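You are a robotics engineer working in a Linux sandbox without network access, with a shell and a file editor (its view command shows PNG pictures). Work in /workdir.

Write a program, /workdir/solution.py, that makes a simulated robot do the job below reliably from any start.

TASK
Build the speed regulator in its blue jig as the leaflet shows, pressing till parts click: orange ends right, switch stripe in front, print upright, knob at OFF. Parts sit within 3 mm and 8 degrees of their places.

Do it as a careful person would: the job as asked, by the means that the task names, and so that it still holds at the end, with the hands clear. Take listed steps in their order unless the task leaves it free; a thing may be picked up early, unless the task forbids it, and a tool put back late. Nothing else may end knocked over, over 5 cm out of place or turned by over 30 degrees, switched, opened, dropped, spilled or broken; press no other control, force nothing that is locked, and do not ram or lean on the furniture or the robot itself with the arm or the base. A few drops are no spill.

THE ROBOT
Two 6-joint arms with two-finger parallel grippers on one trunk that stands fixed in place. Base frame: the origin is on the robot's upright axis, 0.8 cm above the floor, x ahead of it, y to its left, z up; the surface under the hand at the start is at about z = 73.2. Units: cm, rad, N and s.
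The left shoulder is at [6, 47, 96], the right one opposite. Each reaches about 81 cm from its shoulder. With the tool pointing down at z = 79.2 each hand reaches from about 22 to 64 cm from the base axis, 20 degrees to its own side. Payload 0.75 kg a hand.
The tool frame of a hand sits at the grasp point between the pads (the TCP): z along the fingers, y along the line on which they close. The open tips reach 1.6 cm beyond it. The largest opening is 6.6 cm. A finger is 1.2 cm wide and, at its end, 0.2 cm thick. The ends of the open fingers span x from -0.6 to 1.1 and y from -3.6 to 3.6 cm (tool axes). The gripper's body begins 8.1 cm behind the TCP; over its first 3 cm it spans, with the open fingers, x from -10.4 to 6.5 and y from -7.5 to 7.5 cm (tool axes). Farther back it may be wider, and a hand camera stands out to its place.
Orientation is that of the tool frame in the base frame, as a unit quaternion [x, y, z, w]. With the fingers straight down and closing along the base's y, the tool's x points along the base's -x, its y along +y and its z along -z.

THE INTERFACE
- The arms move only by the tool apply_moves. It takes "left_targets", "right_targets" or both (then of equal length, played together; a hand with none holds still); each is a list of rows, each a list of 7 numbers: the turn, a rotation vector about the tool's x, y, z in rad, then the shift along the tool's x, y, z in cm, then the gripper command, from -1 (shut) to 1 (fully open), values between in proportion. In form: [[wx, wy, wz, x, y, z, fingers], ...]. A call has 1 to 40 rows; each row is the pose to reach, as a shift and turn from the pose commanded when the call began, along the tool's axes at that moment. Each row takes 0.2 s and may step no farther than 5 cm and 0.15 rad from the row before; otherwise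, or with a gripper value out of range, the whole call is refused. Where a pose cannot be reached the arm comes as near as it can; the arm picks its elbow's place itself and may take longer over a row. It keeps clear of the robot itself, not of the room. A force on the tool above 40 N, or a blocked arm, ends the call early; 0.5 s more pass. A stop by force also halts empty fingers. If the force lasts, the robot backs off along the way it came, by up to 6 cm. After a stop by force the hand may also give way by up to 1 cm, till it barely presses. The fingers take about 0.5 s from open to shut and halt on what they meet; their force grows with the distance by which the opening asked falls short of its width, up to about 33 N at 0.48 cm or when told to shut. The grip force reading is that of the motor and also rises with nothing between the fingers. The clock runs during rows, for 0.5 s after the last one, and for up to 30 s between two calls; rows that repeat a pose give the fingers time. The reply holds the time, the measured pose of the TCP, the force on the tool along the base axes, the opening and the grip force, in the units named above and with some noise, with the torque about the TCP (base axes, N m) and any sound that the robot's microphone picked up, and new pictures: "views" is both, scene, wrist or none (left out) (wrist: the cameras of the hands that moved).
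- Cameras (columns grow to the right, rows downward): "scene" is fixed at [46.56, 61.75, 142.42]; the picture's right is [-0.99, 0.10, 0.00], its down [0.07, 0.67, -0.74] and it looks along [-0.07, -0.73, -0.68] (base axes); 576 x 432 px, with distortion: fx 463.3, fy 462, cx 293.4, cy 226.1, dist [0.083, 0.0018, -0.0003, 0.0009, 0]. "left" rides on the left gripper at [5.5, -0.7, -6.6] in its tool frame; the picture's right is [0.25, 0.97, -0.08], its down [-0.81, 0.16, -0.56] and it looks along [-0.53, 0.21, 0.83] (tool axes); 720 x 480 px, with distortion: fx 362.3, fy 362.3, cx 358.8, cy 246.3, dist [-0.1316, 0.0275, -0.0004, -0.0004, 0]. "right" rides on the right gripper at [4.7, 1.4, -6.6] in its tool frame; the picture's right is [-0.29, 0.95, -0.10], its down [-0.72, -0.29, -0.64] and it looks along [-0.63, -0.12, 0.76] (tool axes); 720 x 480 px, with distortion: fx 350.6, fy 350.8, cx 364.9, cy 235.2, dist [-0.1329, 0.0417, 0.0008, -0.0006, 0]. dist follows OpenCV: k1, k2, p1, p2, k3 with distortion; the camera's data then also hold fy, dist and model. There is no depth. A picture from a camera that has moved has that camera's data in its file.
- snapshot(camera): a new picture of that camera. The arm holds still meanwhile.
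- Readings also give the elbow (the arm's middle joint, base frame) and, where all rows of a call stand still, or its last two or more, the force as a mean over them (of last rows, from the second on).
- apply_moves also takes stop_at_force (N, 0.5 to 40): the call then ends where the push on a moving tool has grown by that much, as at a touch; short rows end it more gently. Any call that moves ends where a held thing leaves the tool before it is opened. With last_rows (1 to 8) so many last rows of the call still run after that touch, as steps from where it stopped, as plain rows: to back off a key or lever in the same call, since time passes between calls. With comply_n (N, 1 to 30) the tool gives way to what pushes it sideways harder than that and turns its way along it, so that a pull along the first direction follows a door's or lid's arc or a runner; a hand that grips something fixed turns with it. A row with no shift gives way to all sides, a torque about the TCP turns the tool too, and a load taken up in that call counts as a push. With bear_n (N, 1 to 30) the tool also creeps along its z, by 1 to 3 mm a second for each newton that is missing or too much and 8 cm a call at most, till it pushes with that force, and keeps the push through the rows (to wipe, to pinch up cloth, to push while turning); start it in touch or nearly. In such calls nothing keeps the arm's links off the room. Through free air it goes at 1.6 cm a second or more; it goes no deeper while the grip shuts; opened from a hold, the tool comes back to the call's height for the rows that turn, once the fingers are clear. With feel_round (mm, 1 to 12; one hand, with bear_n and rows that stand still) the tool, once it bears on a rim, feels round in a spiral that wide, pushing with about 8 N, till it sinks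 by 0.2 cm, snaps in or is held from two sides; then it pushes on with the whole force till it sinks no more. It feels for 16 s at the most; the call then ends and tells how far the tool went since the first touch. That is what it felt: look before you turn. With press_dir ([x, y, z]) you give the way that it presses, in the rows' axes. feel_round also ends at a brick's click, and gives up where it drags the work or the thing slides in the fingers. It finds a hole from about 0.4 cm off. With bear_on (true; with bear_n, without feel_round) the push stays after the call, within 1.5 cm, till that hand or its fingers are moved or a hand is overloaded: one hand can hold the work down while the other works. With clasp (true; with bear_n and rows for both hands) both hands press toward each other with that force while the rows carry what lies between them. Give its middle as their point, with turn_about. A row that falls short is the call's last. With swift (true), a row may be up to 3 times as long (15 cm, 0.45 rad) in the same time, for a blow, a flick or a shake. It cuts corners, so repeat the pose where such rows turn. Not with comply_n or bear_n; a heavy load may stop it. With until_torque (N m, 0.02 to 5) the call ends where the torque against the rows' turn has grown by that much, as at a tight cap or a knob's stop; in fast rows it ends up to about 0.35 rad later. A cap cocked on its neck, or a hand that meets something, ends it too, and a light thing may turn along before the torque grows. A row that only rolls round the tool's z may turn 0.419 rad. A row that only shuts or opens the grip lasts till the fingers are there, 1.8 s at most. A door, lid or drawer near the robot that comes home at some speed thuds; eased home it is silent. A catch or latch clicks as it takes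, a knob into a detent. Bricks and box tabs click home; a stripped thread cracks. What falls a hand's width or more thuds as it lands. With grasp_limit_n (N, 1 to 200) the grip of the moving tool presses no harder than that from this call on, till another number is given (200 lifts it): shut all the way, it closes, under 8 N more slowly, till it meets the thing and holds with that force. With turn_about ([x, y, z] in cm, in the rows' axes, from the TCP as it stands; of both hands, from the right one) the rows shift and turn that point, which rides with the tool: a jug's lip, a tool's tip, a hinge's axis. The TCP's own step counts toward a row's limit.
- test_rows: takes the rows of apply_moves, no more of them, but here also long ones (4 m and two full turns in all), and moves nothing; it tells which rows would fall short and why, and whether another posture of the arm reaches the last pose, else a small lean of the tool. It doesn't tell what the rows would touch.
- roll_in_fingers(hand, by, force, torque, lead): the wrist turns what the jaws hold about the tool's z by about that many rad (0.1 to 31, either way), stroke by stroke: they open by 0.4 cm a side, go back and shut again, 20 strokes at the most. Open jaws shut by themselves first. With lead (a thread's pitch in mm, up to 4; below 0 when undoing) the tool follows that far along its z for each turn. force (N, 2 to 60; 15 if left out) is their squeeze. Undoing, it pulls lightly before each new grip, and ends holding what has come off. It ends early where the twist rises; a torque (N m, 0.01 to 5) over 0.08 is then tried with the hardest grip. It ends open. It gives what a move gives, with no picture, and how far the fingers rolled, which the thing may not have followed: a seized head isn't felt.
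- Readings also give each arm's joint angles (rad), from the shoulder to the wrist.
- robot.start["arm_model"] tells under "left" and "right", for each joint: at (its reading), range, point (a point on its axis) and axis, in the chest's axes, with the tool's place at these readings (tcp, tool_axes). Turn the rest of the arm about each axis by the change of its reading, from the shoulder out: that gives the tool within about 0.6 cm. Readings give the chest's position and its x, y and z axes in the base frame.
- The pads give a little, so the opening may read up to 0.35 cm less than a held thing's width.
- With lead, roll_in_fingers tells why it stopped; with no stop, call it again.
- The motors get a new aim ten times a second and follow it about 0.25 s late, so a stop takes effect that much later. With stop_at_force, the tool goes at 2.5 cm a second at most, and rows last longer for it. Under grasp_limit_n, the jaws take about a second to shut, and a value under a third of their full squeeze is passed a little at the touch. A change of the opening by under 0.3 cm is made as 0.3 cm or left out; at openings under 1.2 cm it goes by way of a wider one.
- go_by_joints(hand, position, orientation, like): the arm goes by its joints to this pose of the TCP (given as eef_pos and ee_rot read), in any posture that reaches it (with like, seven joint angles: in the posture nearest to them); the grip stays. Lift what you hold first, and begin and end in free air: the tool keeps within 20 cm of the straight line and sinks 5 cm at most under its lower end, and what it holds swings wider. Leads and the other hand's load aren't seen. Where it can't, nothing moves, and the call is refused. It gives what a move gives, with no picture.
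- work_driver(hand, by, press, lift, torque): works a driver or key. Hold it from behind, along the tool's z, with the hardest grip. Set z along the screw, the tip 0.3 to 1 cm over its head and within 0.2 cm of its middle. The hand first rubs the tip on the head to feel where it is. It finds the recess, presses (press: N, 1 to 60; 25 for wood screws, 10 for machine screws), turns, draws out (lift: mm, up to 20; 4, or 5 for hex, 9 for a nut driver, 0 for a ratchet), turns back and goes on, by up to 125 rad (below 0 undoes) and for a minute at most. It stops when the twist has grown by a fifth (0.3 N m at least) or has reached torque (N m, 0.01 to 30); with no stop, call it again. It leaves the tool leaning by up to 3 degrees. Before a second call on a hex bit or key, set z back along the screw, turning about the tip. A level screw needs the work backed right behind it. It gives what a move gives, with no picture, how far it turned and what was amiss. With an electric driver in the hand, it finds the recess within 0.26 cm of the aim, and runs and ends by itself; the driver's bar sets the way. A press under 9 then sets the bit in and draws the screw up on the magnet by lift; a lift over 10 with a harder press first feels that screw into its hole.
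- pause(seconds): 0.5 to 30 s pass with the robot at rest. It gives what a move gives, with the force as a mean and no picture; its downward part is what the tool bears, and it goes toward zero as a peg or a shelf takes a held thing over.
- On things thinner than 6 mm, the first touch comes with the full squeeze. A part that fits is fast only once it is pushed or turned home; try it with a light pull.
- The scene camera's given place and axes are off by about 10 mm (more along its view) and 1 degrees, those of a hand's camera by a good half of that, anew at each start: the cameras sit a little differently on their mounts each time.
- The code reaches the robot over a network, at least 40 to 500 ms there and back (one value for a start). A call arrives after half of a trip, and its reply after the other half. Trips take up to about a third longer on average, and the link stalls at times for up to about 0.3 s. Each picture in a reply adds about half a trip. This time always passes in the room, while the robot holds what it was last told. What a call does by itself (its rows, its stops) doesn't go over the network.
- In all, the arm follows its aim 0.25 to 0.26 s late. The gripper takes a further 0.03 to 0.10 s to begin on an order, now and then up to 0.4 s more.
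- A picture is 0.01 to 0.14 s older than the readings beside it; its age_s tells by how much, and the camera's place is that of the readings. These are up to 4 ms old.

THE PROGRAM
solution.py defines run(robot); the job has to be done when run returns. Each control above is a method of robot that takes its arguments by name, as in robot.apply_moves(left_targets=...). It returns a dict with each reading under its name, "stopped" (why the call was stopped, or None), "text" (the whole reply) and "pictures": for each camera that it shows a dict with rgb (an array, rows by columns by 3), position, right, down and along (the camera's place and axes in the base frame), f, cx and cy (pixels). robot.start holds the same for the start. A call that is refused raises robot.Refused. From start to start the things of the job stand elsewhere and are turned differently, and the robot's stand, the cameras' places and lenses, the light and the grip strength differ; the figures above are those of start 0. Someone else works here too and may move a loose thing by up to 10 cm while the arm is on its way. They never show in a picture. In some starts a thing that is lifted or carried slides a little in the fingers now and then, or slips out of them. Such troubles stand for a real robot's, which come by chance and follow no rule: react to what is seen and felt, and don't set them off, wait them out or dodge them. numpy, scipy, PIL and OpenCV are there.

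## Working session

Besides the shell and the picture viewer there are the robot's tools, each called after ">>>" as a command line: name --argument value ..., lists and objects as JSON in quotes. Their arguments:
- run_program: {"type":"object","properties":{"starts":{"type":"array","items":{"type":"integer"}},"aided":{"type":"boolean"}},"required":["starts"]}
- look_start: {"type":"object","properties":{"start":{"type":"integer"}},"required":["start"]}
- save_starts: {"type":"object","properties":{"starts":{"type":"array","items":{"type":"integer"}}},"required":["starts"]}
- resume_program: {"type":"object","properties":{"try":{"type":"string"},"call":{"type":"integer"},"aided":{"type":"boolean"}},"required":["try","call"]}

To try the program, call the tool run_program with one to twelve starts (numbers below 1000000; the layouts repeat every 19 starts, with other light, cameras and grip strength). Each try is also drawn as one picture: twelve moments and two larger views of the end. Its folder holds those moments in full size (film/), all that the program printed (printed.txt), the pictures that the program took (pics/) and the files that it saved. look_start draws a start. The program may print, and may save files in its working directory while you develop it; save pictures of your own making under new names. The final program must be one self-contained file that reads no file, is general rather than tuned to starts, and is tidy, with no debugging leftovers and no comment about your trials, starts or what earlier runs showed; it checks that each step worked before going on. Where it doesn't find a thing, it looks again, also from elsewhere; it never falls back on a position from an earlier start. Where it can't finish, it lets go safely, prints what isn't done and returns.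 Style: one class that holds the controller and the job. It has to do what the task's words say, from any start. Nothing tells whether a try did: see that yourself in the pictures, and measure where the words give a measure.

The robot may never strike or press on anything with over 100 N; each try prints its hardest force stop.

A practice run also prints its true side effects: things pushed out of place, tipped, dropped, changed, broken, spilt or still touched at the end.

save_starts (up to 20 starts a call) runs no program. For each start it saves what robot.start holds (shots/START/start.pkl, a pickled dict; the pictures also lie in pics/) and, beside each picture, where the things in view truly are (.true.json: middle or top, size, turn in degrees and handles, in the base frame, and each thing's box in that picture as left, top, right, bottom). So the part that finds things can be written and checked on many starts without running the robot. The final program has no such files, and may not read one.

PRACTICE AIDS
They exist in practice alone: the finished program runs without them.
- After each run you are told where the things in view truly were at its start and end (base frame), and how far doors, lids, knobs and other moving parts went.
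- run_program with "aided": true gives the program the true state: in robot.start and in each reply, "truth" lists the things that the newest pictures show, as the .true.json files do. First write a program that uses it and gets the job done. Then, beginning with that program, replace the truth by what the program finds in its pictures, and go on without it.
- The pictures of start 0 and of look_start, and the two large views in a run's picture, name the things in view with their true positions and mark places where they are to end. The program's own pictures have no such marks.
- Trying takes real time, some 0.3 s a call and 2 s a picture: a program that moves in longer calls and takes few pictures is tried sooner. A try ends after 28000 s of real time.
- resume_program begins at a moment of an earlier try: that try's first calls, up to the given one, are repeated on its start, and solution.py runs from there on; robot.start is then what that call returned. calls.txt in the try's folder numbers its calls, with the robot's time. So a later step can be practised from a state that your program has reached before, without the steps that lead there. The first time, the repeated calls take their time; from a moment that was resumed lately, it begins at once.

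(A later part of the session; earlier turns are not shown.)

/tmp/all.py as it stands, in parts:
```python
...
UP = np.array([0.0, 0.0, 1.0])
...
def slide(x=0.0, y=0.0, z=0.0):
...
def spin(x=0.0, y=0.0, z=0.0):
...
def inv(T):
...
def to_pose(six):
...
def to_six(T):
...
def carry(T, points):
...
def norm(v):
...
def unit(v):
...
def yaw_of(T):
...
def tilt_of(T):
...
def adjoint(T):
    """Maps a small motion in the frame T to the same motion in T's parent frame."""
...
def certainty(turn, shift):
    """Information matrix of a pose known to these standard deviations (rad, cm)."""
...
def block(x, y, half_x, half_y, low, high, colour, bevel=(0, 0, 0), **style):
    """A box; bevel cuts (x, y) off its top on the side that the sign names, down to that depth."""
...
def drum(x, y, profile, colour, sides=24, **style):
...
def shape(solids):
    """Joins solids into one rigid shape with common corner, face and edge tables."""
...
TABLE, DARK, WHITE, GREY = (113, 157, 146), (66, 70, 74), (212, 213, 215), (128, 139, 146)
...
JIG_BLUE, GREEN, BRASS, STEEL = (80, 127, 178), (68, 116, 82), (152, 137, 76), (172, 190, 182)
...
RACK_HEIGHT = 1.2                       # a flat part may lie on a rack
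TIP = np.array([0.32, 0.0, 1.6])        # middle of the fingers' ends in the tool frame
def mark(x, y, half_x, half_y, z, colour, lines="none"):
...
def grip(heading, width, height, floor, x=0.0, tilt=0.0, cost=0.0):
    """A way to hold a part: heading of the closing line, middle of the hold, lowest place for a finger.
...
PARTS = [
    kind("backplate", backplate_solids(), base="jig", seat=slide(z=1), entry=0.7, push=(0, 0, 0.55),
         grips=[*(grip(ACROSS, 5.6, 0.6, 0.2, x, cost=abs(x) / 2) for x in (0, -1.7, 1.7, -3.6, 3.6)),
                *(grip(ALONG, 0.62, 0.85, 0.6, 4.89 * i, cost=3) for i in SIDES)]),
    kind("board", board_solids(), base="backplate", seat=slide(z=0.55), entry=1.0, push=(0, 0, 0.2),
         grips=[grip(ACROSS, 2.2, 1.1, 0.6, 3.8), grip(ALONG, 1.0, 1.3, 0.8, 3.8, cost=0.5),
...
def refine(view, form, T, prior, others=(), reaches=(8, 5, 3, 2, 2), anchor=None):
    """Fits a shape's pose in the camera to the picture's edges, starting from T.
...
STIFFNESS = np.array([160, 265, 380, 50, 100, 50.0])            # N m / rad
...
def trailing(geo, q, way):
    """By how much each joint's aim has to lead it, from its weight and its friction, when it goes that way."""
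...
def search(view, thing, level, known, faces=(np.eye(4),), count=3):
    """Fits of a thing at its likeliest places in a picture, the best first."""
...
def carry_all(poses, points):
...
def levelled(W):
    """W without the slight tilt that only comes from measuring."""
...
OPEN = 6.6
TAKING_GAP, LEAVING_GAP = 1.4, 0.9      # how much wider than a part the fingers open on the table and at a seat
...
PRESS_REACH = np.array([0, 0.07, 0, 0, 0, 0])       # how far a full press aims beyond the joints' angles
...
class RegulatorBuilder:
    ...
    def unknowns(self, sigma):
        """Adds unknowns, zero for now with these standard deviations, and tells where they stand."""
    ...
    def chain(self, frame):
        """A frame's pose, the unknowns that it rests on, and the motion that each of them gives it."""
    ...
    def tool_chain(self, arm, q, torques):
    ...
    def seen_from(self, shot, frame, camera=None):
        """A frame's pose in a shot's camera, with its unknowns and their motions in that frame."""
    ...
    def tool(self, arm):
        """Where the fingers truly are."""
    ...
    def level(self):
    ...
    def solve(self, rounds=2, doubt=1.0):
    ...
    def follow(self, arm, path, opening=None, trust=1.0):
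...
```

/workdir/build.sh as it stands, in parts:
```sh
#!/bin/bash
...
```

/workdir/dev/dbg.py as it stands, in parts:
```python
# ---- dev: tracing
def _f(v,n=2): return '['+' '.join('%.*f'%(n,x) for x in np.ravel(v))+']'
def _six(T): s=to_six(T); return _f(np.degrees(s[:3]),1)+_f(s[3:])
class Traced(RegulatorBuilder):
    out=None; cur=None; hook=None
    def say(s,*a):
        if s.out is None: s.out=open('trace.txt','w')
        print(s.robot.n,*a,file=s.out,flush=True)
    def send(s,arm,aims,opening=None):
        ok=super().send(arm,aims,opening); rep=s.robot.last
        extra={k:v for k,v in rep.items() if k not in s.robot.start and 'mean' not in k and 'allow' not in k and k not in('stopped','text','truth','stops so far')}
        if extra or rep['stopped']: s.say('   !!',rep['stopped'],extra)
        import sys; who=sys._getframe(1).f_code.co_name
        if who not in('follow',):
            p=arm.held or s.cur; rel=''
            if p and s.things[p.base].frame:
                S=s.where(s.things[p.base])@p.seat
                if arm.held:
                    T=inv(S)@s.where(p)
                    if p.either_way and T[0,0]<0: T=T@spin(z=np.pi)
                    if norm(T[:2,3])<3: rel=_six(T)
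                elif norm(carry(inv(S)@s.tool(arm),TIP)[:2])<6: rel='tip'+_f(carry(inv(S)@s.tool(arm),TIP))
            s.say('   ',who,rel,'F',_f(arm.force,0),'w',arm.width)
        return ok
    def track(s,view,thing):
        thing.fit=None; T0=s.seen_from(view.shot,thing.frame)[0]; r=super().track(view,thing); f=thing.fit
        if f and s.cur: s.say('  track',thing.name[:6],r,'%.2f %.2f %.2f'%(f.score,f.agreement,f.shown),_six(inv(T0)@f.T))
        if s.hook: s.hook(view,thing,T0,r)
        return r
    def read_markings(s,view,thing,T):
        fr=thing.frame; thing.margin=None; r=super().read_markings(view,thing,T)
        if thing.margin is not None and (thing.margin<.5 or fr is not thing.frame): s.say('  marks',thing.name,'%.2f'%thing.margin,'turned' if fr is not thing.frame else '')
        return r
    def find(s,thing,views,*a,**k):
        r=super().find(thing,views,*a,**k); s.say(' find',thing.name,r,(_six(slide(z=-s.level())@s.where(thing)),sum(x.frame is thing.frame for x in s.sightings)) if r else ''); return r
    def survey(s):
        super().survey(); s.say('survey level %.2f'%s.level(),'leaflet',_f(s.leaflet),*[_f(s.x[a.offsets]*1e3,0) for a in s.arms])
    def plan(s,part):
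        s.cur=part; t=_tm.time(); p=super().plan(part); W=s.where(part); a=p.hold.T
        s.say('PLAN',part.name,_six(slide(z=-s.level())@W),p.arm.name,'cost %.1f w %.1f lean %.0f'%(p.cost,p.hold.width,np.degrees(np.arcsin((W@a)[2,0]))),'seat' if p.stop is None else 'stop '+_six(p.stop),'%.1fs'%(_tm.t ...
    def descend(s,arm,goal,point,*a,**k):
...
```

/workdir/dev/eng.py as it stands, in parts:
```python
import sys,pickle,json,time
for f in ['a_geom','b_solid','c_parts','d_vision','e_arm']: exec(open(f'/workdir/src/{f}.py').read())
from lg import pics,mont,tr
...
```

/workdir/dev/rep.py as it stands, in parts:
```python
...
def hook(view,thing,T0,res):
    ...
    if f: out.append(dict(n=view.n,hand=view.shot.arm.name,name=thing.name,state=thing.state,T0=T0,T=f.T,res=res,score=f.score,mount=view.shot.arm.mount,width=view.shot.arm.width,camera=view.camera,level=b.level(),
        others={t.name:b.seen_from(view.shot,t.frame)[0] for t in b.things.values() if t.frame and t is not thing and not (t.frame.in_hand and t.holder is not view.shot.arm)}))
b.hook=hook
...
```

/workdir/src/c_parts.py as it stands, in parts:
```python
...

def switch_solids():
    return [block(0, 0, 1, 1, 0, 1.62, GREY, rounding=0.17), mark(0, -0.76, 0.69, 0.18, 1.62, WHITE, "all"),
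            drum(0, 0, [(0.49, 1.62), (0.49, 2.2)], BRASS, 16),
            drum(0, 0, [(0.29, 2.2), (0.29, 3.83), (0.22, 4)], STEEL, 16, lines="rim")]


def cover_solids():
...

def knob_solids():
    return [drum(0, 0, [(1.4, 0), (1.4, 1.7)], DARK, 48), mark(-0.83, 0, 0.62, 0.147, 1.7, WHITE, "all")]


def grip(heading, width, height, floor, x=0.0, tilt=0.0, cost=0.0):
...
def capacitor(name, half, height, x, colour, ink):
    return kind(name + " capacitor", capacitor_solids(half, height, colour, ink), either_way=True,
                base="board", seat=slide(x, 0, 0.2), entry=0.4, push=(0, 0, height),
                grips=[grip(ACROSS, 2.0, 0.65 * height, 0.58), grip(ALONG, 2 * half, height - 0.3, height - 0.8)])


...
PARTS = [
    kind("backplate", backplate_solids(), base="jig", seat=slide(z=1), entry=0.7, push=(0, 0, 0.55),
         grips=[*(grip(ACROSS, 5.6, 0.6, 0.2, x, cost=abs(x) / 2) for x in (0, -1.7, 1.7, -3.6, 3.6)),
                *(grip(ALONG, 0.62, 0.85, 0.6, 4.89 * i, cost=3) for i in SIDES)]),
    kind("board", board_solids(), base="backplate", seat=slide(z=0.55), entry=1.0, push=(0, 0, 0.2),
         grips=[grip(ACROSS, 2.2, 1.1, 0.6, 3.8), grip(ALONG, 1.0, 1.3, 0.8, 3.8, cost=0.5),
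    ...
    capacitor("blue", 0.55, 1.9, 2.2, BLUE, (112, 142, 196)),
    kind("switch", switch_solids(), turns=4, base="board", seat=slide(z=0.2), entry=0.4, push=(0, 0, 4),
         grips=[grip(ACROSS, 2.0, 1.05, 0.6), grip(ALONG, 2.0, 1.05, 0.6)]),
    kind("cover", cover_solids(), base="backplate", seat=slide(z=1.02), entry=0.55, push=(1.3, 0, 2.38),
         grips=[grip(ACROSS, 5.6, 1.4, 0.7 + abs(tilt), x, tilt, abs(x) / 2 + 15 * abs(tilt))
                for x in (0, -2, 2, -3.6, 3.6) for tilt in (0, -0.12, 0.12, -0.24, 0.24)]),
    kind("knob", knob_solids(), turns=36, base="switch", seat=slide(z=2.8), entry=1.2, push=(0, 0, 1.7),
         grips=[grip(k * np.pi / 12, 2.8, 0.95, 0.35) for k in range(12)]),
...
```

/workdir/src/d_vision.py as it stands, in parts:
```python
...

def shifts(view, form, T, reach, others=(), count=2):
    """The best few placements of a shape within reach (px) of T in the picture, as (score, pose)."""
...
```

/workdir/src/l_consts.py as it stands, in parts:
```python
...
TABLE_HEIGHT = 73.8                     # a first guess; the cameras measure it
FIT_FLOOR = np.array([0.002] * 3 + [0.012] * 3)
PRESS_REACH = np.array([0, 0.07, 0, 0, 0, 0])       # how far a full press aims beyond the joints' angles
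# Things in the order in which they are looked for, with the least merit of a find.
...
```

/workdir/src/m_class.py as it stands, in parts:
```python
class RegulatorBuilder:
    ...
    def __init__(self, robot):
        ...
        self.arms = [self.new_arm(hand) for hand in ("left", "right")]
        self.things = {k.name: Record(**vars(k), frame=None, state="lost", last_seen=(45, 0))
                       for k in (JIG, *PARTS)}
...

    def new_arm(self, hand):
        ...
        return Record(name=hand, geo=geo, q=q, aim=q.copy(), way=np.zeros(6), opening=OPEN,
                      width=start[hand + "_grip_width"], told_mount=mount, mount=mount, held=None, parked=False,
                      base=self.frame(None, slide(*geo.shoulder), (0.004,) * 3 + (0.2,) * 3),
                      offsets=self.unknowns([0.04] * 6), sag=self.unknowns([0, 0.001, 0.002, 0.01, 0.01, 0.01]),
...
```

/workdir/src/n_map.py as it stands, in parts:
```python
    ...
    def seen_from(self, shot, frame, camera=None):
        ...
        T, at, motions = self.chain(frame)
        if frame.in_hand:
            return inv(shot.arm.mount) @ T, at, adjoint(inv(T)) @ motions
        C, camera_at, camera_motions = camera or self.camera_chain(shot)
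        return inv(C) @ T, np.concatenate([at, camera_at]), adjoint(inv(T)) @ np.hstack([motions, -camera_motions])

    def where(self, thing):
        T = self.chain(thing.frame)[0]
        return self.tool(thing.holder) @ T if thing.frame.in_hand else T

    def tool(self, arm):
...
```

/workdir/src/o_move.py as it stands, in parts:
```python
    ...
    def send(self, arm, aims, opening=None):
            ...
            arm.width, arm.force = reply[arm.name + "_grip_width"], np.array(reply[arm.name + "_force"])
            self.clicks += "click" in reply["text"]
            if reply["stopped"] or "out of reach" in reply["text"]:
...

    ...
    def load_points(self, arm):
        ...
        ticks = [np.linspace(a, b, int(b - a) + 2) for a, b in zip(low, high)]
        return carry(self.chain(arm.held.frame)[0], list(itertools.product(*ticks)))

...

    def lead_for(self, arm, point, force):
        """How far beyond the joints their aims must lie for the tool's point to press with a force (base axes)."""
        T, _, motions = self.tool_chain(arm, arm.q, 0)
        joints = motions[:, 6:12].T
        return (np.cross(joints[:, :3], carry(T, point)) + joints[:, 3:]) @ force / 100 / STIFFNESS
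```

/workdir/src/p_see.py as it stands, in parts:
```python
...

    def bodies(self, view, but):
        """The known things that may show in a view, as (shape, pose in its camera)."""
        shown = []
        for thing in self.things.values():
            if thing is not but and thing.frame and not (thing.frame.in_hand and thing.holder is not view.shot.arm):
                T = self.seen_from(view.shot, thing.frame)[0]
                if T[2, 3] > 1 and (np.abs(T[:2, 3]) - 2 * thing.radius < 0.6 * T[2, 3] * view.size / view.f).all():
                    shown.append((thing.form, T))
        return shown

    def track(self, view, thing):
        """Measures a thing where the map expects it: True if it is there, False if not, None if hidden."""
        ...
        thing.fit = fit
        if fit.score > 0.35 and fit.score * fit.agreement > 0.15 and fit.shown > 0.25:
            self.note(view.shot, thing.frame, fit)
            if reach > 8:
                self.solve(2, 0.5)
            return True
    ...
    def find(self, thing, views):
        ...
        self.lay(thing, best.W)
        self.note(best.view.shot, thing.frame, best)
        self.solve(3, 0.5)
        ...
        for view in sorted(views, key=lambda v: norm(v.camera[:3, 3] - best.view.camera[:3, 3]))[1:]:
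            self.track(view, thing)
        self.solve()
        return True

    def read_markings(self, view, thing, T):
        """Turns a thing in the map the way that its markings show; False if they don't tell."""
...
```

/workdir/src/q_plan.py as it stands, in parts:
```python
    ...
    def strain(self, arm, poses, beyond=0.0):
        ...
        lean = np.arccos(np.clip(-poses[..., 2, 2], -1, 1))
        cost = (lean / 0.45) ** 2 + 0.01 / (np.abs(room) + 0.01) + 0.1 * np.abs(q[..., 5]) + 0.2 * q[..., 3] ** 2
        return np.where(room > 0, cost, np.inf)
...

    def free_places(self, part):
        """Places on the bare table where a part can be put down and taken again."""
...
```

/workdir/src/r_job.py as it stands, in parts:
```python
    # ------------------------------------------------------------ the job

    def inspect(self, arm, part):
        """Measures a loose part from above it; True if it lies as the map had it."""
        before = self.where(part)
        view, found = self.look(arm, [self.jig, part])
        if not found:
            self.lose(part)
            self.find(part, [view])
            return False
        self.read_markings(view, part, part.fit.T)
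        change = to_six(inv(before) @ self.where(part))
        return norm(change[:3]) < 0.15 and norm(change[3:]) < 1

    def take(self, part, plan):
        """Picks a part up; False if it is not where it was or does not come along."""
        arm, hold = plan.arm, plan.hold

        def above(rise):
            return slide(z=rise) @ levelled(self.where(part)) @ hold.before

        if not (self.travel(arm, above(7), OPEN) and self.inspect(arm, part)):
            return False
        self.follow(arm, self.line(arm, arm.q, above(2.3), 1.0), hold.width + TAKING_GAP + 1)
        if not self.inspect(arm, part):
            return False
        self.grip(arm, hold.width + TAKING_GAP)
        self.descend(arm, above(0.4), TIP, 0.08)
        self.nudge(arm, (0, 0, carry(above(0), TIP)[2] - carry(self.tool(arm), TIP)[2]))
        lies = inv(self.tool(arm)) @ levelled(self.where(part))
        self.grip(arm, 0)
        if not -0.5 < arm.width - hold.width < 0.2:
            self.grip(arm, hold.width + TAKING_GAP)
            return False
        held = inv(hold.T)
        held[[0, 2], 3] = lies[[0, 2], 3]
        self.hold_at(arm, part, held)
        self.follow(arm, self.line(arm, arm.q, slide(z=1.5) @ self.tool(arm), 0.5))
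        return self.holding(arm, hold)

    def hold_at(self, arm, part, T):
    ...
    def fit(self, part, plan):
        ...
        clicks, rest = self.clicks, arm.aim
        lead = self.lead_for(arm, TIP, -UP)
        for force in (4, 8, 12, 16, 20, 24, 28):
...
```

View /tmp/m.png

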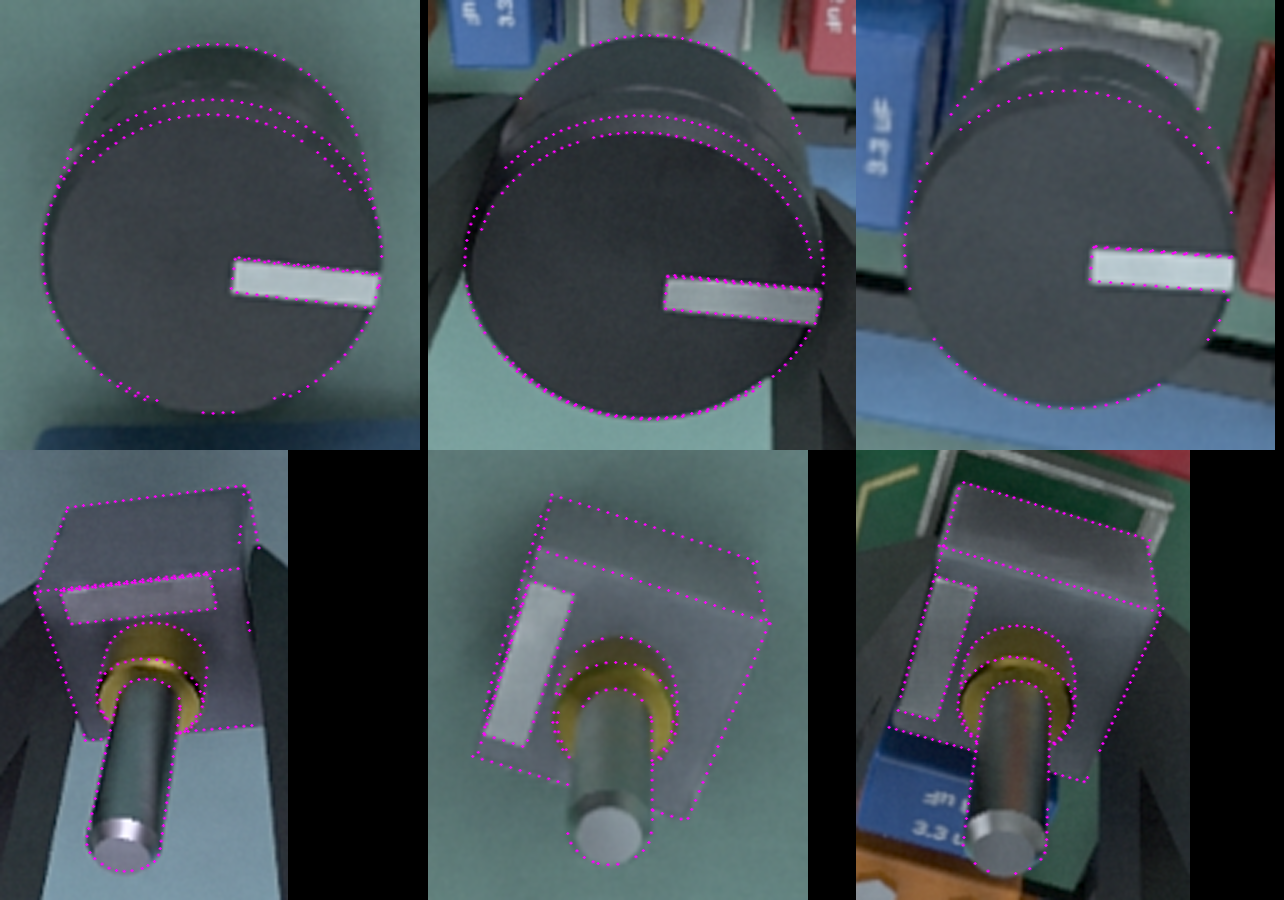

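```bash
cd /workdir && python3 - <<'E'
def sub(p,*pairs):
    s=open(p).read()
    for a,b in zip(pairs[::2],pairs[1::2]):
        assert s.count(a)==1,(p,a,s.count(a)); s=s.replace(a,b)
    open(p,'w').write(s)
open('dev/ed.py','w').write('''def sub(p,*pairs):
    p='/workdir/'+(p if '/' in p else 'src/'+p)+'.py'; s=open(p).read()
    for a,b in zip(pairs[::2],pairs[1::2]):
        assert s.count(a)==1,(p,a,s.count(a)); s=s.replace(a,b)
    open(p,'w').write(s)
def redef(p,name,new):
    """replaces the function or method of that name"""
    import re
    p='/workdir/'+(p if '/' in p else 'src/'+p)+'.py'; s=open(p).read()
    m=re.search(r'^( *)def %s\\(.*\\n(?:\\n*\\1 .*\\n)*'%name,s,re.M); assert m,name
    end=m.end()
    if not new: end+=len(re.match(r'\\n*',s[end:]).group())
    open(p,'w').write(s[:m.start()]+new.lstrip('\\n')+s[end:])
''')
E
cd dev && python3 - <<'E'
from ed import *
redef('b_solid','placed','')
redef('c_parts','switch_solids','''
def switch_solids():
    return [block(0, 0, 1, 1, 0, 1.62, GREY, rounding=0.13), mark(0, -0.775, 0.7, 0.19, 1.62, WHITE, "all"),
            drum(0, 0, [(0.5, 1.62), (0.5, 2.19)], BRASS, 16),
            drum(0, 0, [(0.295, 2.19), (0.295, 3.9), (0.21, 4)], STEEL, 16, lines="rim")]
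''')
redef('c_parts','knob_solids','''
def knob_solids():
    return [drum(0, 0, [(1.4, 0), (1.4, 1.6), (1.3, 1.7)], DARK, 48), mark(-0.785, 0, 0.595, 0.148, 1.7, WHITE, "all")]
''')
redef('c_parts','kind','''
def kind(name, solids, turns=2, either_way=False, clicks=True, **fitting):
    """A kind of thing; turns tells in how many headings its outline is the same.

    A part goes on the thing named base, with its foot at seat. Coming from above it meets the guides
    when it is entry above that. Fingertips, parted by straddle, press it home at the height push."""
    form = shape(solids)
    size = np.ptp(solids[0].corners, axis=0)
    return Record(name=name, form=form, turns=turns, either_way=either_way, clicks=clicks, size=size,
                  height=form.corners[:, 2].max(), radius=norm(form.corners[:, :2]).max(),
                  small=size.max() < 4, **fitting)
''')
sub('c_parts','push=(0, 0, height)','push=height, straddle=0','push=(0, 0, 0.55)','push=0.55, straddle=0',
 'seat=slide(z=0.55), entry=1.0, push=(0, 0, 0.2)','seat=slide(z=0.68), entry=0.87, push=0.2, straddle=0',
 'entry=0.4, push=(0, 0, 4),','entry=0.4, push=1.64, straddle=1.3,','push=(1.3, 0, 2.38)','push=2.4, straddle=2',
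 'seat=slide(z=2.8), entry=1.2, push=(0, 0, 1.7)','seat=slide(z=2.87), entry=1.13, push=1.72, straddle=1.3')
sub('d_vision','''def shifts(view''','''def evidence(fit, radius):
    """What a fit tells, given the pictures' own faults: errors root @ motion + bias of unit spread.

    Depth comes from the apparent size alone, so it is the least sure, and the more so for small things."""
    ray = np.append(np.zeros(3), inv(fit.T)[:3, 3]) * (0.002 + 0.025 / radius)
    floor = np.linalg.inv(certainty(0.02 / radius, 0.012)) + np.outer(ray, ray)
    blunt = np.linalg.inv(np.eye(6) + fit.info @ floor / 2) / 2
    values, vectors = np.linalg.eigh(blunt @ fit.info)
    values = np.sqrt(np.maximum(values, 1e-6))
    return values[:, None] * vectors.T, vectors.T @ blunt @ fit.push / values


def shifts(view''')
sub('l_consts','FIT_FLOOR = np.array([0.002] * 3 + [0.012] * 3)\n','PAD = slide(*TIP) @ slide(z=-0.4)       # where the fingers bear on a part, in the tool frame\n')
sub('m_class','state="lost", last_seen','state="lost", clicked=False, last_seen','held=None, parked=False,','held=None, parked=False,\n                      force=np.zeros(3),')
redef('n_map','frame','''
    def frame(self, parent, nominal, sigma):
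        """An uncertain pose in its parent frame, or without a parent in the base frame."""
        return Record(parent=parent, nominal=nominal, at=self.unknowns(sigma))
''')
sub('n_map','''        if frame.in_hand:
            return inv(shot.arm.mount) @ T, at, adjoint(inv(T)) @ motions
''','')
redef('n_map','where','''
    def where(self, thing):
        return self.tool(thing.holder) @ thing.in_hand if thing.state == "held" else self.chain(thing.frame)[0]
''')
redef('n_map','note','''
    def note(self, shot, thing, fit):
        root, bias = evidence(fit, thing.radius)
        self.sightings.append(Record(shot=shot, frame=thing.frame, back=inv(fit.T), root=root, bias=bias, misfit=0.0))
''')
sub('o_move','''self.clicks += "click" in reply["text"]''','''self.clicks += any(word in str(reply.get("heard")) for word in ("snap", "click"))''',
 'carry(self.chain(arm.held.frame)[0], list','carry(arm.held.in_hand, list')
redef('o_move','lead_for','''
    def lead_for(self, arm, point, force):
        """How far beyond the joints their aims must lie for the tool's point to press with a force (base axes)."""
        T, _, motions = self.tool_chain(arm, arm.q, 0)
        joints = motions[:, 6:12].T
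        return (np.cross(joints[:, :3], carry(T, point)) + joints[:, 3:]) @ force / 100 / STIFFNESS

    def press(self, arm, point, most):
        """Presses straight down, ever harder, till something clicks or the force reads most; True at a click."""
        clicks, lead, force = self.clicks, self.lead_for(arm, point, -UP), 0.0
        while self.clicks == clicks and norm(arm.force) < most and force < 1.6 * most:
            more = np.clip((most - norm(arm.force)) / 2, 3, 7)
            force += more
            if not self.send(arm, [arm.aim + lead * more * share for share in (0.5, 1, 1)]):
                break
        return self.clicks > clicks

    def relax(self, arm):
        """Takes the push off, leaving the arm where it is."""
        arm.way = np.zeros(6)
        self.send(arm, list(np.linspace(arm.aim, arm.q + trailing(arm.geo, arm.q, arm.way), 4)))
''')
redef('p_see','bodies','''
    def bodies(self, view, but):
        """The known things that may show in a view, as (shape, pose in its camera)."""
        shown = []
        for thing in self.things.values():
            if thing is not but and thing.state != "lost":
                T = inv(view.camera) @ self.where(thing)
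                if T[2, 3] > 1 and (np.abs(T[:2, 3]) - 2 * thing.radius < 0.6 * T[2, 3] * view.size / view.f).all():
                    shown.append((thing.form, T))
        return shown
''')
sub('p_see','''        if fit.score > 0.35 and fit.score * fit.agreement > 0.15 and fit.shown > 0.25:
            self.note(view.shot, thing.frame, fit)''','''        if ((fit.score > 0.35 and fit.score * fit.agreement > 0.15 and fit.shown > 0.25)
                or (fit.score > (0.7 if thing.state == "loose" else 0.5) and fit.length > 200)):
            self.note(view.shot, thing, fit)''','self.note(best.view.shot, thing.frame, best)','self.note(best.view.shot, thing, best)',
'''            self.note(view.shot, thing.frame, fit)
            self.solve()
        thing.margin''','''            self.note(view.shot, thing, fit)
            self.solve()
        thing.margin''','''            self.track(view, thing)
        self.solve()
        return True
''','''            self.track(view, thing)
        self.solve()
        self.ground(thing)
        return True
''')
redef('p_see','lay','''
    def track_load(self, view):
        """Measures how the held part sits in the fingers; False if it can't be made out."""
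        arm, part = view.shot.arm, view.shot.arm.held
        T, to_pad = inv(arm.mount) @ part.in_hand, inv(part.in_hand) @ PAD
        rolling = np.diag([0, 0, 0.01 * (part.turns > 4), 0, 0, 0])
        steady, sliding = (np.linalg.inv(adjoint(to_pad) @ np.diag(np.square(sigma)) @ adjoint(to_pad).T + rolling)
                           for sigma in ((0.01, 0.015, 0.01, 0.05, 0.02, 0.04), (0.03, 0.2, 0.03, 0.25, 0.04, 0.3)))
        others = [*view.blinds, *self.bodies(view, part)]
        turned = [T @ to_pad @ spin(y=angle) @ inv(to_pad) for angle in np.arange(-0.36, 0.4, 0.12)]
        starts = sorted((s for S in turned for s in shifts(view, part.form, S, 30, others, 1)), key=lambda s: -s[0])
        fit = max((refine(view, part.form, S, sliding, others, (5, 3, 2, 2), T) for _, S in [(0, T), *starts[:2]]),
                  key=lambda fit: fit.score * np.sqrt(fit.length))
        part.fit = fit
        if fit.score < 0.3:
            return False
        root, bias = evidence(fit, part.radius)
        errors = root @ to_six(inv(T) @ fit.T) - bias
        for prior in steady, sliding:
            change = np.linalg.solve(root.T @ root + prior, root.T @ errors)
            if errors @ (errors - root @ change) < 20:
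                break
        part.in_hand = part.in_hand @ to_pose(change)
        return True

    def lay(self, thing, W):
        """Enters a thing in the map as lying near the pose W."""
        if thing is self.jig:
            thing.frame = self.frame(self.table, slide(*W[:2, 3]) @ spin(z=yaw_of(W)), (0, 0, 1, 10, 10, 0))
            thing.state = "fitted"
        else:
            thing.frame, thing.state = self.frame(None, W, (0.15,) * 3 + (3,) * 3), "loose"

    def ground(self, part):
        """Ties a part that stands flat on the table or on a rack to that level."""
        W, frame = self.where(part), part.frame
        for height in (0,) if part.small else (0, RACK_HEIGHT):
            if not frame.parent and abs(W[2, 3] - self.level() - height) < 0.4 and tilt_of(W) < 0.2 / part.radius:
                frame.parent, frame.nominal = self.table, slide(*W[:2, 3], height) @ spin(z=yaw_of(W))
                self.x[frame.at], self.sigma[frame.at] = 0, (0.002, 0.002, 0.2, 3, 3, 0.06 if height else 0.01)
                self.solve()

    def settle(self):
        """Enters the fitted parts anew at their seats, where each has a little play."""
        for part in self.things.values():
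            if part.state == "fitted" and part is not self.jig:
                base = self.things[part.base]
                part.frame = self.frame(base.frame, self.nearest_seat(part), (0.002, 0.002, 0.012, 0.04, 0.04, 0.02))
''')
redef('p_see','look','''
    def look(self, arm, part):
        """Measures the work in the jig and a part in a new picture; tells what came of the part."""
        view = self.picture(arm)
        found = part.state == "held" and self.track_load(view)
        for thing in self.things.values():
            if thing.state == "fitted" and (not thing.small or thing.name == part.base):
                self.track(view, thing)
        if part.state == "loose":
            found = self.track(view, part)
        self.solve()
        return view, found
''')
sub('q_plan','''        cost = (lean / 0.45) ** 2 + 0.01''','''        sight = carry_all(poses, unit(TIP - arm.mount[:3, 3])[None])[..., 0, 2] - poses[..., 2, 3]
        cost = (lean / 0.45) ** 2 + 0.4 / np.minimum(sight, -0.2) ** 2 + 0.01''','''    def free_places''','''    def nearest_seat(self, part):
        lies = inv(self.where(self.things[part.base])) @ self.where(part)
        return max(self.seats(part), key=lambda seat: seat[:3, 0] @ lies[:3, 0])

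    def off_seat(self, part):
        """How far a part is from its seat: turn and shift."""
        return to_six(inv(self.where(self.things[part.base]) @ self.nearest_seat(part)) @ self.where(part))

    def pushes(self, part):
        """The best way for each arm to press on a part with its fingertips, the better one first."""
        options, found, W = [], [], self.where(self.things[part.base]) @ part.seat @ slide(z=0.15)
        for heading, lean in itertools.product(np.arange(24) * np.pi / 12, np.radians(np.arange(-40, 41, 5))):
            T = spin(z=heading) @ spin(y=np.pi + lean)
            point = TIP - (np.clip(5 * T[2, 0], -0.45, 0.45), 0, 0)
            options.append(Record(T=slide(z=part.push) @ T @ slide(*-point), point=point, width=part.straddle, cost=0))
        for arm in self.arms:
            cost = self.effort(arm, part, W, options, [0], 1.8 * PRESS_REACH)
            if cost.min() < np.inf:
                found.append(Record(cost=cost.min(), arm=arm, hold=options[cost.argmin()]))
        return sorted(found, key=lambda push: push.cost)

    def free_places''')
sub('l_consts','np.array([0, 0.07, 0, 0, 0, 0])','np.array([0, 0.06, 0, 0, 0, 0])')
open('/workdir/src/r_job.py','w').write('''
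    # ------------------------------------------------------------ the job

    def inspect(self, arm, part):
        """Measures a loose part from above it; True if it lies as the map had it."""
        before = self.where(part)
        view, found = self.look(arm, part)
        if not found:
            self.lose(part)
            self.find(part, [view])
            return False
        self.read_markings(view, part, part.fit.T)
        self.ground(part)
        change = to_six(inv(before) @ self.where(part))
        return norm(change[:3]) < 0.15 and norm(change[3:]) < 1

    def take(self, part, plan):
        """Picks a part up; False if it is not where it was or does not come along."""
        arm, hold = plan.arm, plan.hold

        def above(rise):
            return slide(z=rise) @ levelled(self.where(part)) @ hold.before

        if not (self.travel(arm, above(3) @ slide(z=-5), OPEN) and self.inspect(arm, part)):
            return False
        self.follow(arm, self.line(arm, arm.q, above(2.3), 1.0), hold.width + TAKING_GAP + 1)
        if not self.inspect(arm, part):
            return False
        self.descend(arm, above(0.4), TIP, 0.08, hold.width + TAKING_GAP)
        self.nudge(arm, (0, 0, carry(above(0), TIP)[2] - carry(self.tool(arm), TIP)[2]))
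        miss = to_six(inv(above(0) @ PAD) @ self.tool(arm) @ PAD) * (0, 1, 0, 1, 0, 1)
        self.grip(arm, 0)
        if not -0.45 < arm.width - hold.width < 0.2:
            self.grip(arm, hold.width + TAKING_GAP)
            return False
        part.in_hand = PAD @ inv(hold.T @ PAD @ to_pose(miss))
        part.frame, part.state, part.holder, arm.held = None, "held", arm, part
        self.follow(arm, self.line(arm, arm.q, slide(z=1.5) @ self.tool(arm), 0.5))
        return self.holding(arm, hold)

    def holding(self, arm, hold):
        """Whether the part is still between the fingers; if not, it counts as lost."""
        if arm.held and arm.width < hold.width - 0.45:
            self.lose(arm.held)
            arm.held = None
        return bool(arm.held)

    def bring(self, part, plan, target, entry, tolerance):
        """Brings the held part to just above where it meets its target (a function that gives the pose)."""
        arm = plan.arm

        def above(rise):
            return slide(z=entry + rise) @ target() @ inv(part.in_hand)

        self.travel(arm, above(1.8))
        for attempt in range(5):
            if not self.holding(arm, plan.hold):
                return False
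            self.look(arm, part)
            miss = to_six(inv(target()) @ self.where(part))
            if attempt and norm(miss[3:5]) < tolerance * (1 + attempt / 3) and norm(miss[:3]) < 0.04:
                break
            self.descend(arm, above(0.3), part.in_hand[:3, 3], tolerance)
        return self.holding(arm, plan.hold)

    def let_go(self, arm, opening):
        """Opens the fingers and draws them up off the part, which is then taken to lie where it was held."""
        part, W = arm.held, self.where(arm.held)
        self.relax(arm)
        self.grip(arm, opening)
        arm.held = None
        part.frame, part.state = self.frame(None, W, (0.04,) * 3 + (0.12,) * 3), "loose"
        self.follow(arm, self.line(arm, arm.q, slide(z=part.height + 0.5) @ self.tool(arm), 0.7))

    def put_down(self, part, plan):
        arm = plan.arm
        if self.bring(part, plan, lambda: plan.stop, 0.1, 0.4):
            self.nudge(arm, (0, 0, self.level() - self.where(part)[2, 3] - 0.15))
            self.let_go(arm, plan.hold.width + TAKING_GAP)

    def fit(self, part, plan):
        arm, base = plan.arm, self.things[part.base]
        if not self.bring(part, plan, lambda: self.where(base) @ plan.seat, part.entry, 0.05):
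            return
        clicks = self.clicks
        self.nudge(arm, (0, 0, -self.off_seat(part)[5] - 0.2))
        part.clicked = self.clicks > clicks or self.press(arm, PAD[:3, 3], 30)
        self.let_go(arm, plan.hold.width + LEAVING_GAP)
        self.check(arm, part)

    def check(self, arm, part):
        self.follow(arm, self.line(arm, arm.q, self.tool(arm) @ slide(z=-3)), OPEN)
        self.look(arm, part)

    def press_home(self, part):
        """Presses a part that sits in its place with the fingertips till it clicks."""
        push = self.pushes(part)[0]
        arm, base = push.arm, self.things[part.base]

        def above(rise):
            return slide(z=rise) @ self.where(base) @ part.seat @ push.hold.T

        self.travel(arm, above(part.height - part.push + 2), OPEN)
        self.look(arm, part)
        self.grip(arm, part.straddle)
        self.descend(arm, above(0.6), push.hold.point, 0.08)
        clicks = self.clicks
        self.nudge(arm, (0, 0, -0.7))
        part.clicked = self.clicks > clicks or self.press(arm, push.hold.point, 45)
        self.relax(arm)
        self.follow(arm, self.line(arm, arm.q, above(part.height - part.push + 1), 0.7))
        self.check(arm, part)

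    def assemble(self, part):
        for _ in range(8):
            if part.state == "lost":
                self.hunt(part)
            off = self.off_seat(part)
            if norm(off[3:]) < 0.5:
                if not part.clicked:
                    self.press_home(part)
                part.state = "fitted"
                return self.settle()
            plan = self.plan(part)
            if self.take(part, plan):
                (self.fit if plan.stop is None else self.put_down)(part, plan)
        raise RuntimeError(f"the {part.name} does not go into its place")

    def build(self):
        if self.jig.state == "lost":
            self.survey()
        for part in self.things.values():
            if part.state != "fitted":
                self.assemble(part)
        for arm in self.arms:
            self.park(arm)


''')
open('/workdir/dev/dbg.py','w').write('''# ---- dev: tracing
import sys as _sys
def _f(v,n=2): return '['+' '.join(('%.*f'%(n,x)).replace('0.','.') if abs(x)<1 and n else '%.*f'%(n,x) for x in np.ravel(v))+']'
def _six(T): s=to_six(T) if np.ndim(T)==2 else T; return _f(np.degrees(s[:3]),1)+_f(s[3:])
class Traced(RegulatorBuilder):
    out=None; cur=None; hook=None; keeping=True; ramp=None
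    def say(s,*a):
        if s.out is None: s.out=open('trace.txt','w')
        print(s.robot.n,*a,file=s.out,flush=True)
    def rel(s,arm):
        p=arm.held or s.cur
        if p and s.things[p.base].frame:
            if arm.held: o=s.off_seat(p); return _six(o) if norm(o[3:5])<3 else 'z %.2f'%(s.where(p)[2,3]-s.level())
            t=carry(inv(s.where(s.things[p.base])@p.seat)@s.tool(arm),TIP)
            if norm(t[:2])<6: return 'tip'+_f(t)
        return 'tipz %.2f'%(carry(s.tool(arm),TIP)[2]-s.level())
    def send(s,arm,aims,opening=None):
        ok=super().send(arm,aims,opening); rep=s.robot.last
        extra={k:v for k,v in rep.items() if not k.startswith(('left','right','chest','time_s','stopped','text','truth','pictures','stops so far'))}
        if extra or rep['stopped']: s.say('   !!',rep['stopped'],extra,'w',arm.width)
        who=_sys._getframe(1).f_code.co_name
        if who=='press': s.ramp.append('%.0f/%.2f'%(norm(arm.force),carry(s.tool(arm),TIP)[2]-s.z0))
        elif who not in('follow','relax'): s.say('   ',who,s.rel(arm),'F',_f(arm.force,0),'w',arm.width)
        return ok
    def press(s,arm,*a):
        s.ramp=[]; s.z0=carry(s.tool(arm),TIP)[2]; r=super().press(arm,*a); s.say('  press',r,' '.join(s.ramp).replace('0.','.'),s.rel(arm),_f(arm.force,0)); return r
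    def track(s,view,thing):
        thing.fit=None; T0=s.seen_from(view.shot,thing.frame)[0]; r=super().track(view,thing); f=thing.fit
        if f and s.cur: s.say('  track' if thing is s.cur or not r or norm(to_six(inv(T0)@f.T)[3:5])>.12 else '  .track',thing.name[:6],r,'%.2f %.2f %.2f'%(f.score,f.agreement,f.shown),_six(inv(T0)@f.T))
        if s.hook: s.hook(view,thing,T0,r)
        return r
    def track_load(s,view):
        arm=view.shot.arm; p=arm.held; H=p.in_hand; r=super().track_load(view); T0=inv(arm.mount)@H
        s.say('  load',r,'%.2f'%p.fit.score,_six(inv(T0)@p.fit.T),'->',_six(inv(H)@p.in_hand))
        if s.hook: s.hook(view,p,T0,r)
        return r
    def read_markings(s,view,thing,T):
        fr=thing.frame; thing.margin=None; r=super().read_markings(view,thing,T)
        if thing.margin is not None and (thing.margin<.5 or fr is not thing.frame): s.say('  marks',thing.name,'%.2f'%thing.margin,'turned' if fr is not thing.frame else '')
        return r
    def find(s,thing,views,*a,**k):
        r=super().find(thing,views,*a,**k); s.say(' find' if s.cur or not r else ' .find',thing.name,r,(_six(slide(z=-s.level())@s.where(thing)),sum(x.frame is thing.frame for x in s.sightings)) if r else ''); return r
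    def survey(s):
        super().survey(); s.say('survey level %.2f'%s.level(),'jig',_six(s.where(s.jig)),'leaflet',_f(s.leaflet))
    def keep(s):
        if s.keeping: _pk.dump({k:v for k,v in vars(s).items() if k not in('robot','out')},open('state_%d.pkl'%s.robot.n,'wb'))
    def plan(s,part,*a):
        s.keep(); s.cur=part; p=super().plan(part,*a); W=s.where(part); a=p.hold.T
        s.say('PLAN',part.name,_six(slide(z=-s.level())@W),p.arm.name,'cost %.1f w %.1f lean %.0f'%(p.cost,p.hold.width,np.degrees(np.arcsin((W@a)[2,0]))),'seat' if p.stop is None else 'stop '+_six(p.stop)); return p
    def press_home(s,part):
        s.keep(); s.cur=part; p=s.pushes(part)[0]; s.say('PUSH',part.name,p.arm.name,'lean %.0f'%np.degrees(np.arcsin(p.hold.T[2,0]))); return super().press_home(part)
    def check(s,arm,part):
        r=super().check(arm,part); s.say(' CHECK',part.name,r,part.clicked,_six(s.off_seat(part)) if part.state!='lost' else 'lost'); return r
    def descend(s,arm,goal,point,*a,**k):
        n=s.robot.n; r=super().descend(arm,goal,point,*a,**k); s.say('  descend x%d'%(s.robot.n-n),_f(carry(s.tool(arm),point)-carry(goal,point))); return r
RESUME=None
def run(robot):
    t=_tm.time(); R=Recorder(robot)
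    if RESUME:
        b=Traced.__new__(Traced); vars(b).update(_pk.load(open(RESUME[0]+'/state_%d.pkl'%RESUME[1],'rb'))); b.robot=R; R.n=RESUME[1]; R.start=_pk.load(open(RESUME[0]+'/log.pkl','rb'))[2]
        R.start['pictures']={h:dict(c,rgb=cv2.imdecode(c['rgb'],1)) for h,c in R.start['pictures'].items()}
        for k in PARTS: vars(b.things[k.name]).update(vars(k))
    else: b=Traced(R)
    try: b.build()
    finally: print('real %.0f cpu %.0f clicks %d'%(_tm.time()-t,_tm.process_time(),b.clicks))
''')
sub('dev/rep',"""{t.name:b.seen_from(view.shot,t.frame)[0] for t in b.things.values() if t.frame and t is not thing and not (t.frame.in_hand and t.holder is not view.shot.arm)}""","""{t.name:ns['inv'](view.camera)@b.where(t) for t in b.things.values() if t.state!='lost' and t is not thing}""")
E
cd .. && ./build.sh rec dbg
```

```text
1641 solution.py
```

>>> run_program --starts '[24,27]' --aided true

```text
start 24: the program ran to its end; ended at 633 s after 338 calls; force stops 2, the hardest at 45 N; side effects: none; picture: runs/018_start24/film.png
truly, at the start (base frame, cm): regulator backplate middle [53.4, 35.2, 75.5], turned 108.0 degrees; circuit board middle [44.7, 37.7, 74.4], turned 102.0 degrees; yellow capacitor middle [37.7, 7.0, 74.3], turned -100.0 degrees; red capacitor middle [57.3, -12.2, 74.4], turned 102.0 degrees; blue capacitor middle [35.1, -4.4, 74.5], turned -83.0 degrees; rotary switch middle [47.8, -18.0, 75.5], turned -70.0 degrees; regulator cover middle [53.5, -2.4, 74.7], turned -76.0 degrees; regulator knob middle [43.7, 6.2, 74.4], turned -87.0 degrees
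truly, at the end (base frame, cm): regulator backplate middle [49.5, 13.4, 75.3], turned -79.0 degrees; regulator cover middle [49.5, 13.4, 76.8], turned -79.0 degrees; regulator knob middle [49.5, 13.5, 79.1], turned -78.0 degrees
real 508 cpu 55 clicks 6

start 27: the program ran to its end; ended at 922 s after 475 calls; force stops 7, the hardest at 50 N; side effects: none; picture: runs/018_start27/film.png
truly, at the start (base frame, cm): regulator backplate middle [65.4, 14.5, 76.6], turned -105.0 degrees; circuit board middle [47.7, 19.3, 75.4], turned -121.0 degrees; yellow capacitor middle [37.4, -3.9, 75.3], turned -141.0 degrees; red capacitor middle [52.9, -31.2, 75.4], turned -96.0 degrees; blue capacitor middle [51.2, -38.1, 75.5], turned 96.0 degrees; rotary switch middle [38.1, -21.7, 76.5], turned -86.0 degrees; regulator cover middle [54.7, -23.6, 75.7], turned -105.0 degrees; regulator knob middle [41.9, -12.5, 75.4], turned -92.0 degrees
truly, at the end (base frame, cm): regulator backplate middle [54.4, -4.9, 76.3], turned -99.0 degrees; circuit board middle [54.4, -4.9, 77.1], turned -99.0 degrees; yellow capacitor middle [54.9, -1.3, 77.2], turned 81.0 degrees; regulator cover middle [54.4, -4.9, 77.9], turned -99.0 degrees; regulator knob middle [54.4, -4.9, 80.1], turned -99.0 degrees
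real 796 cpu 57 clicks 4
```

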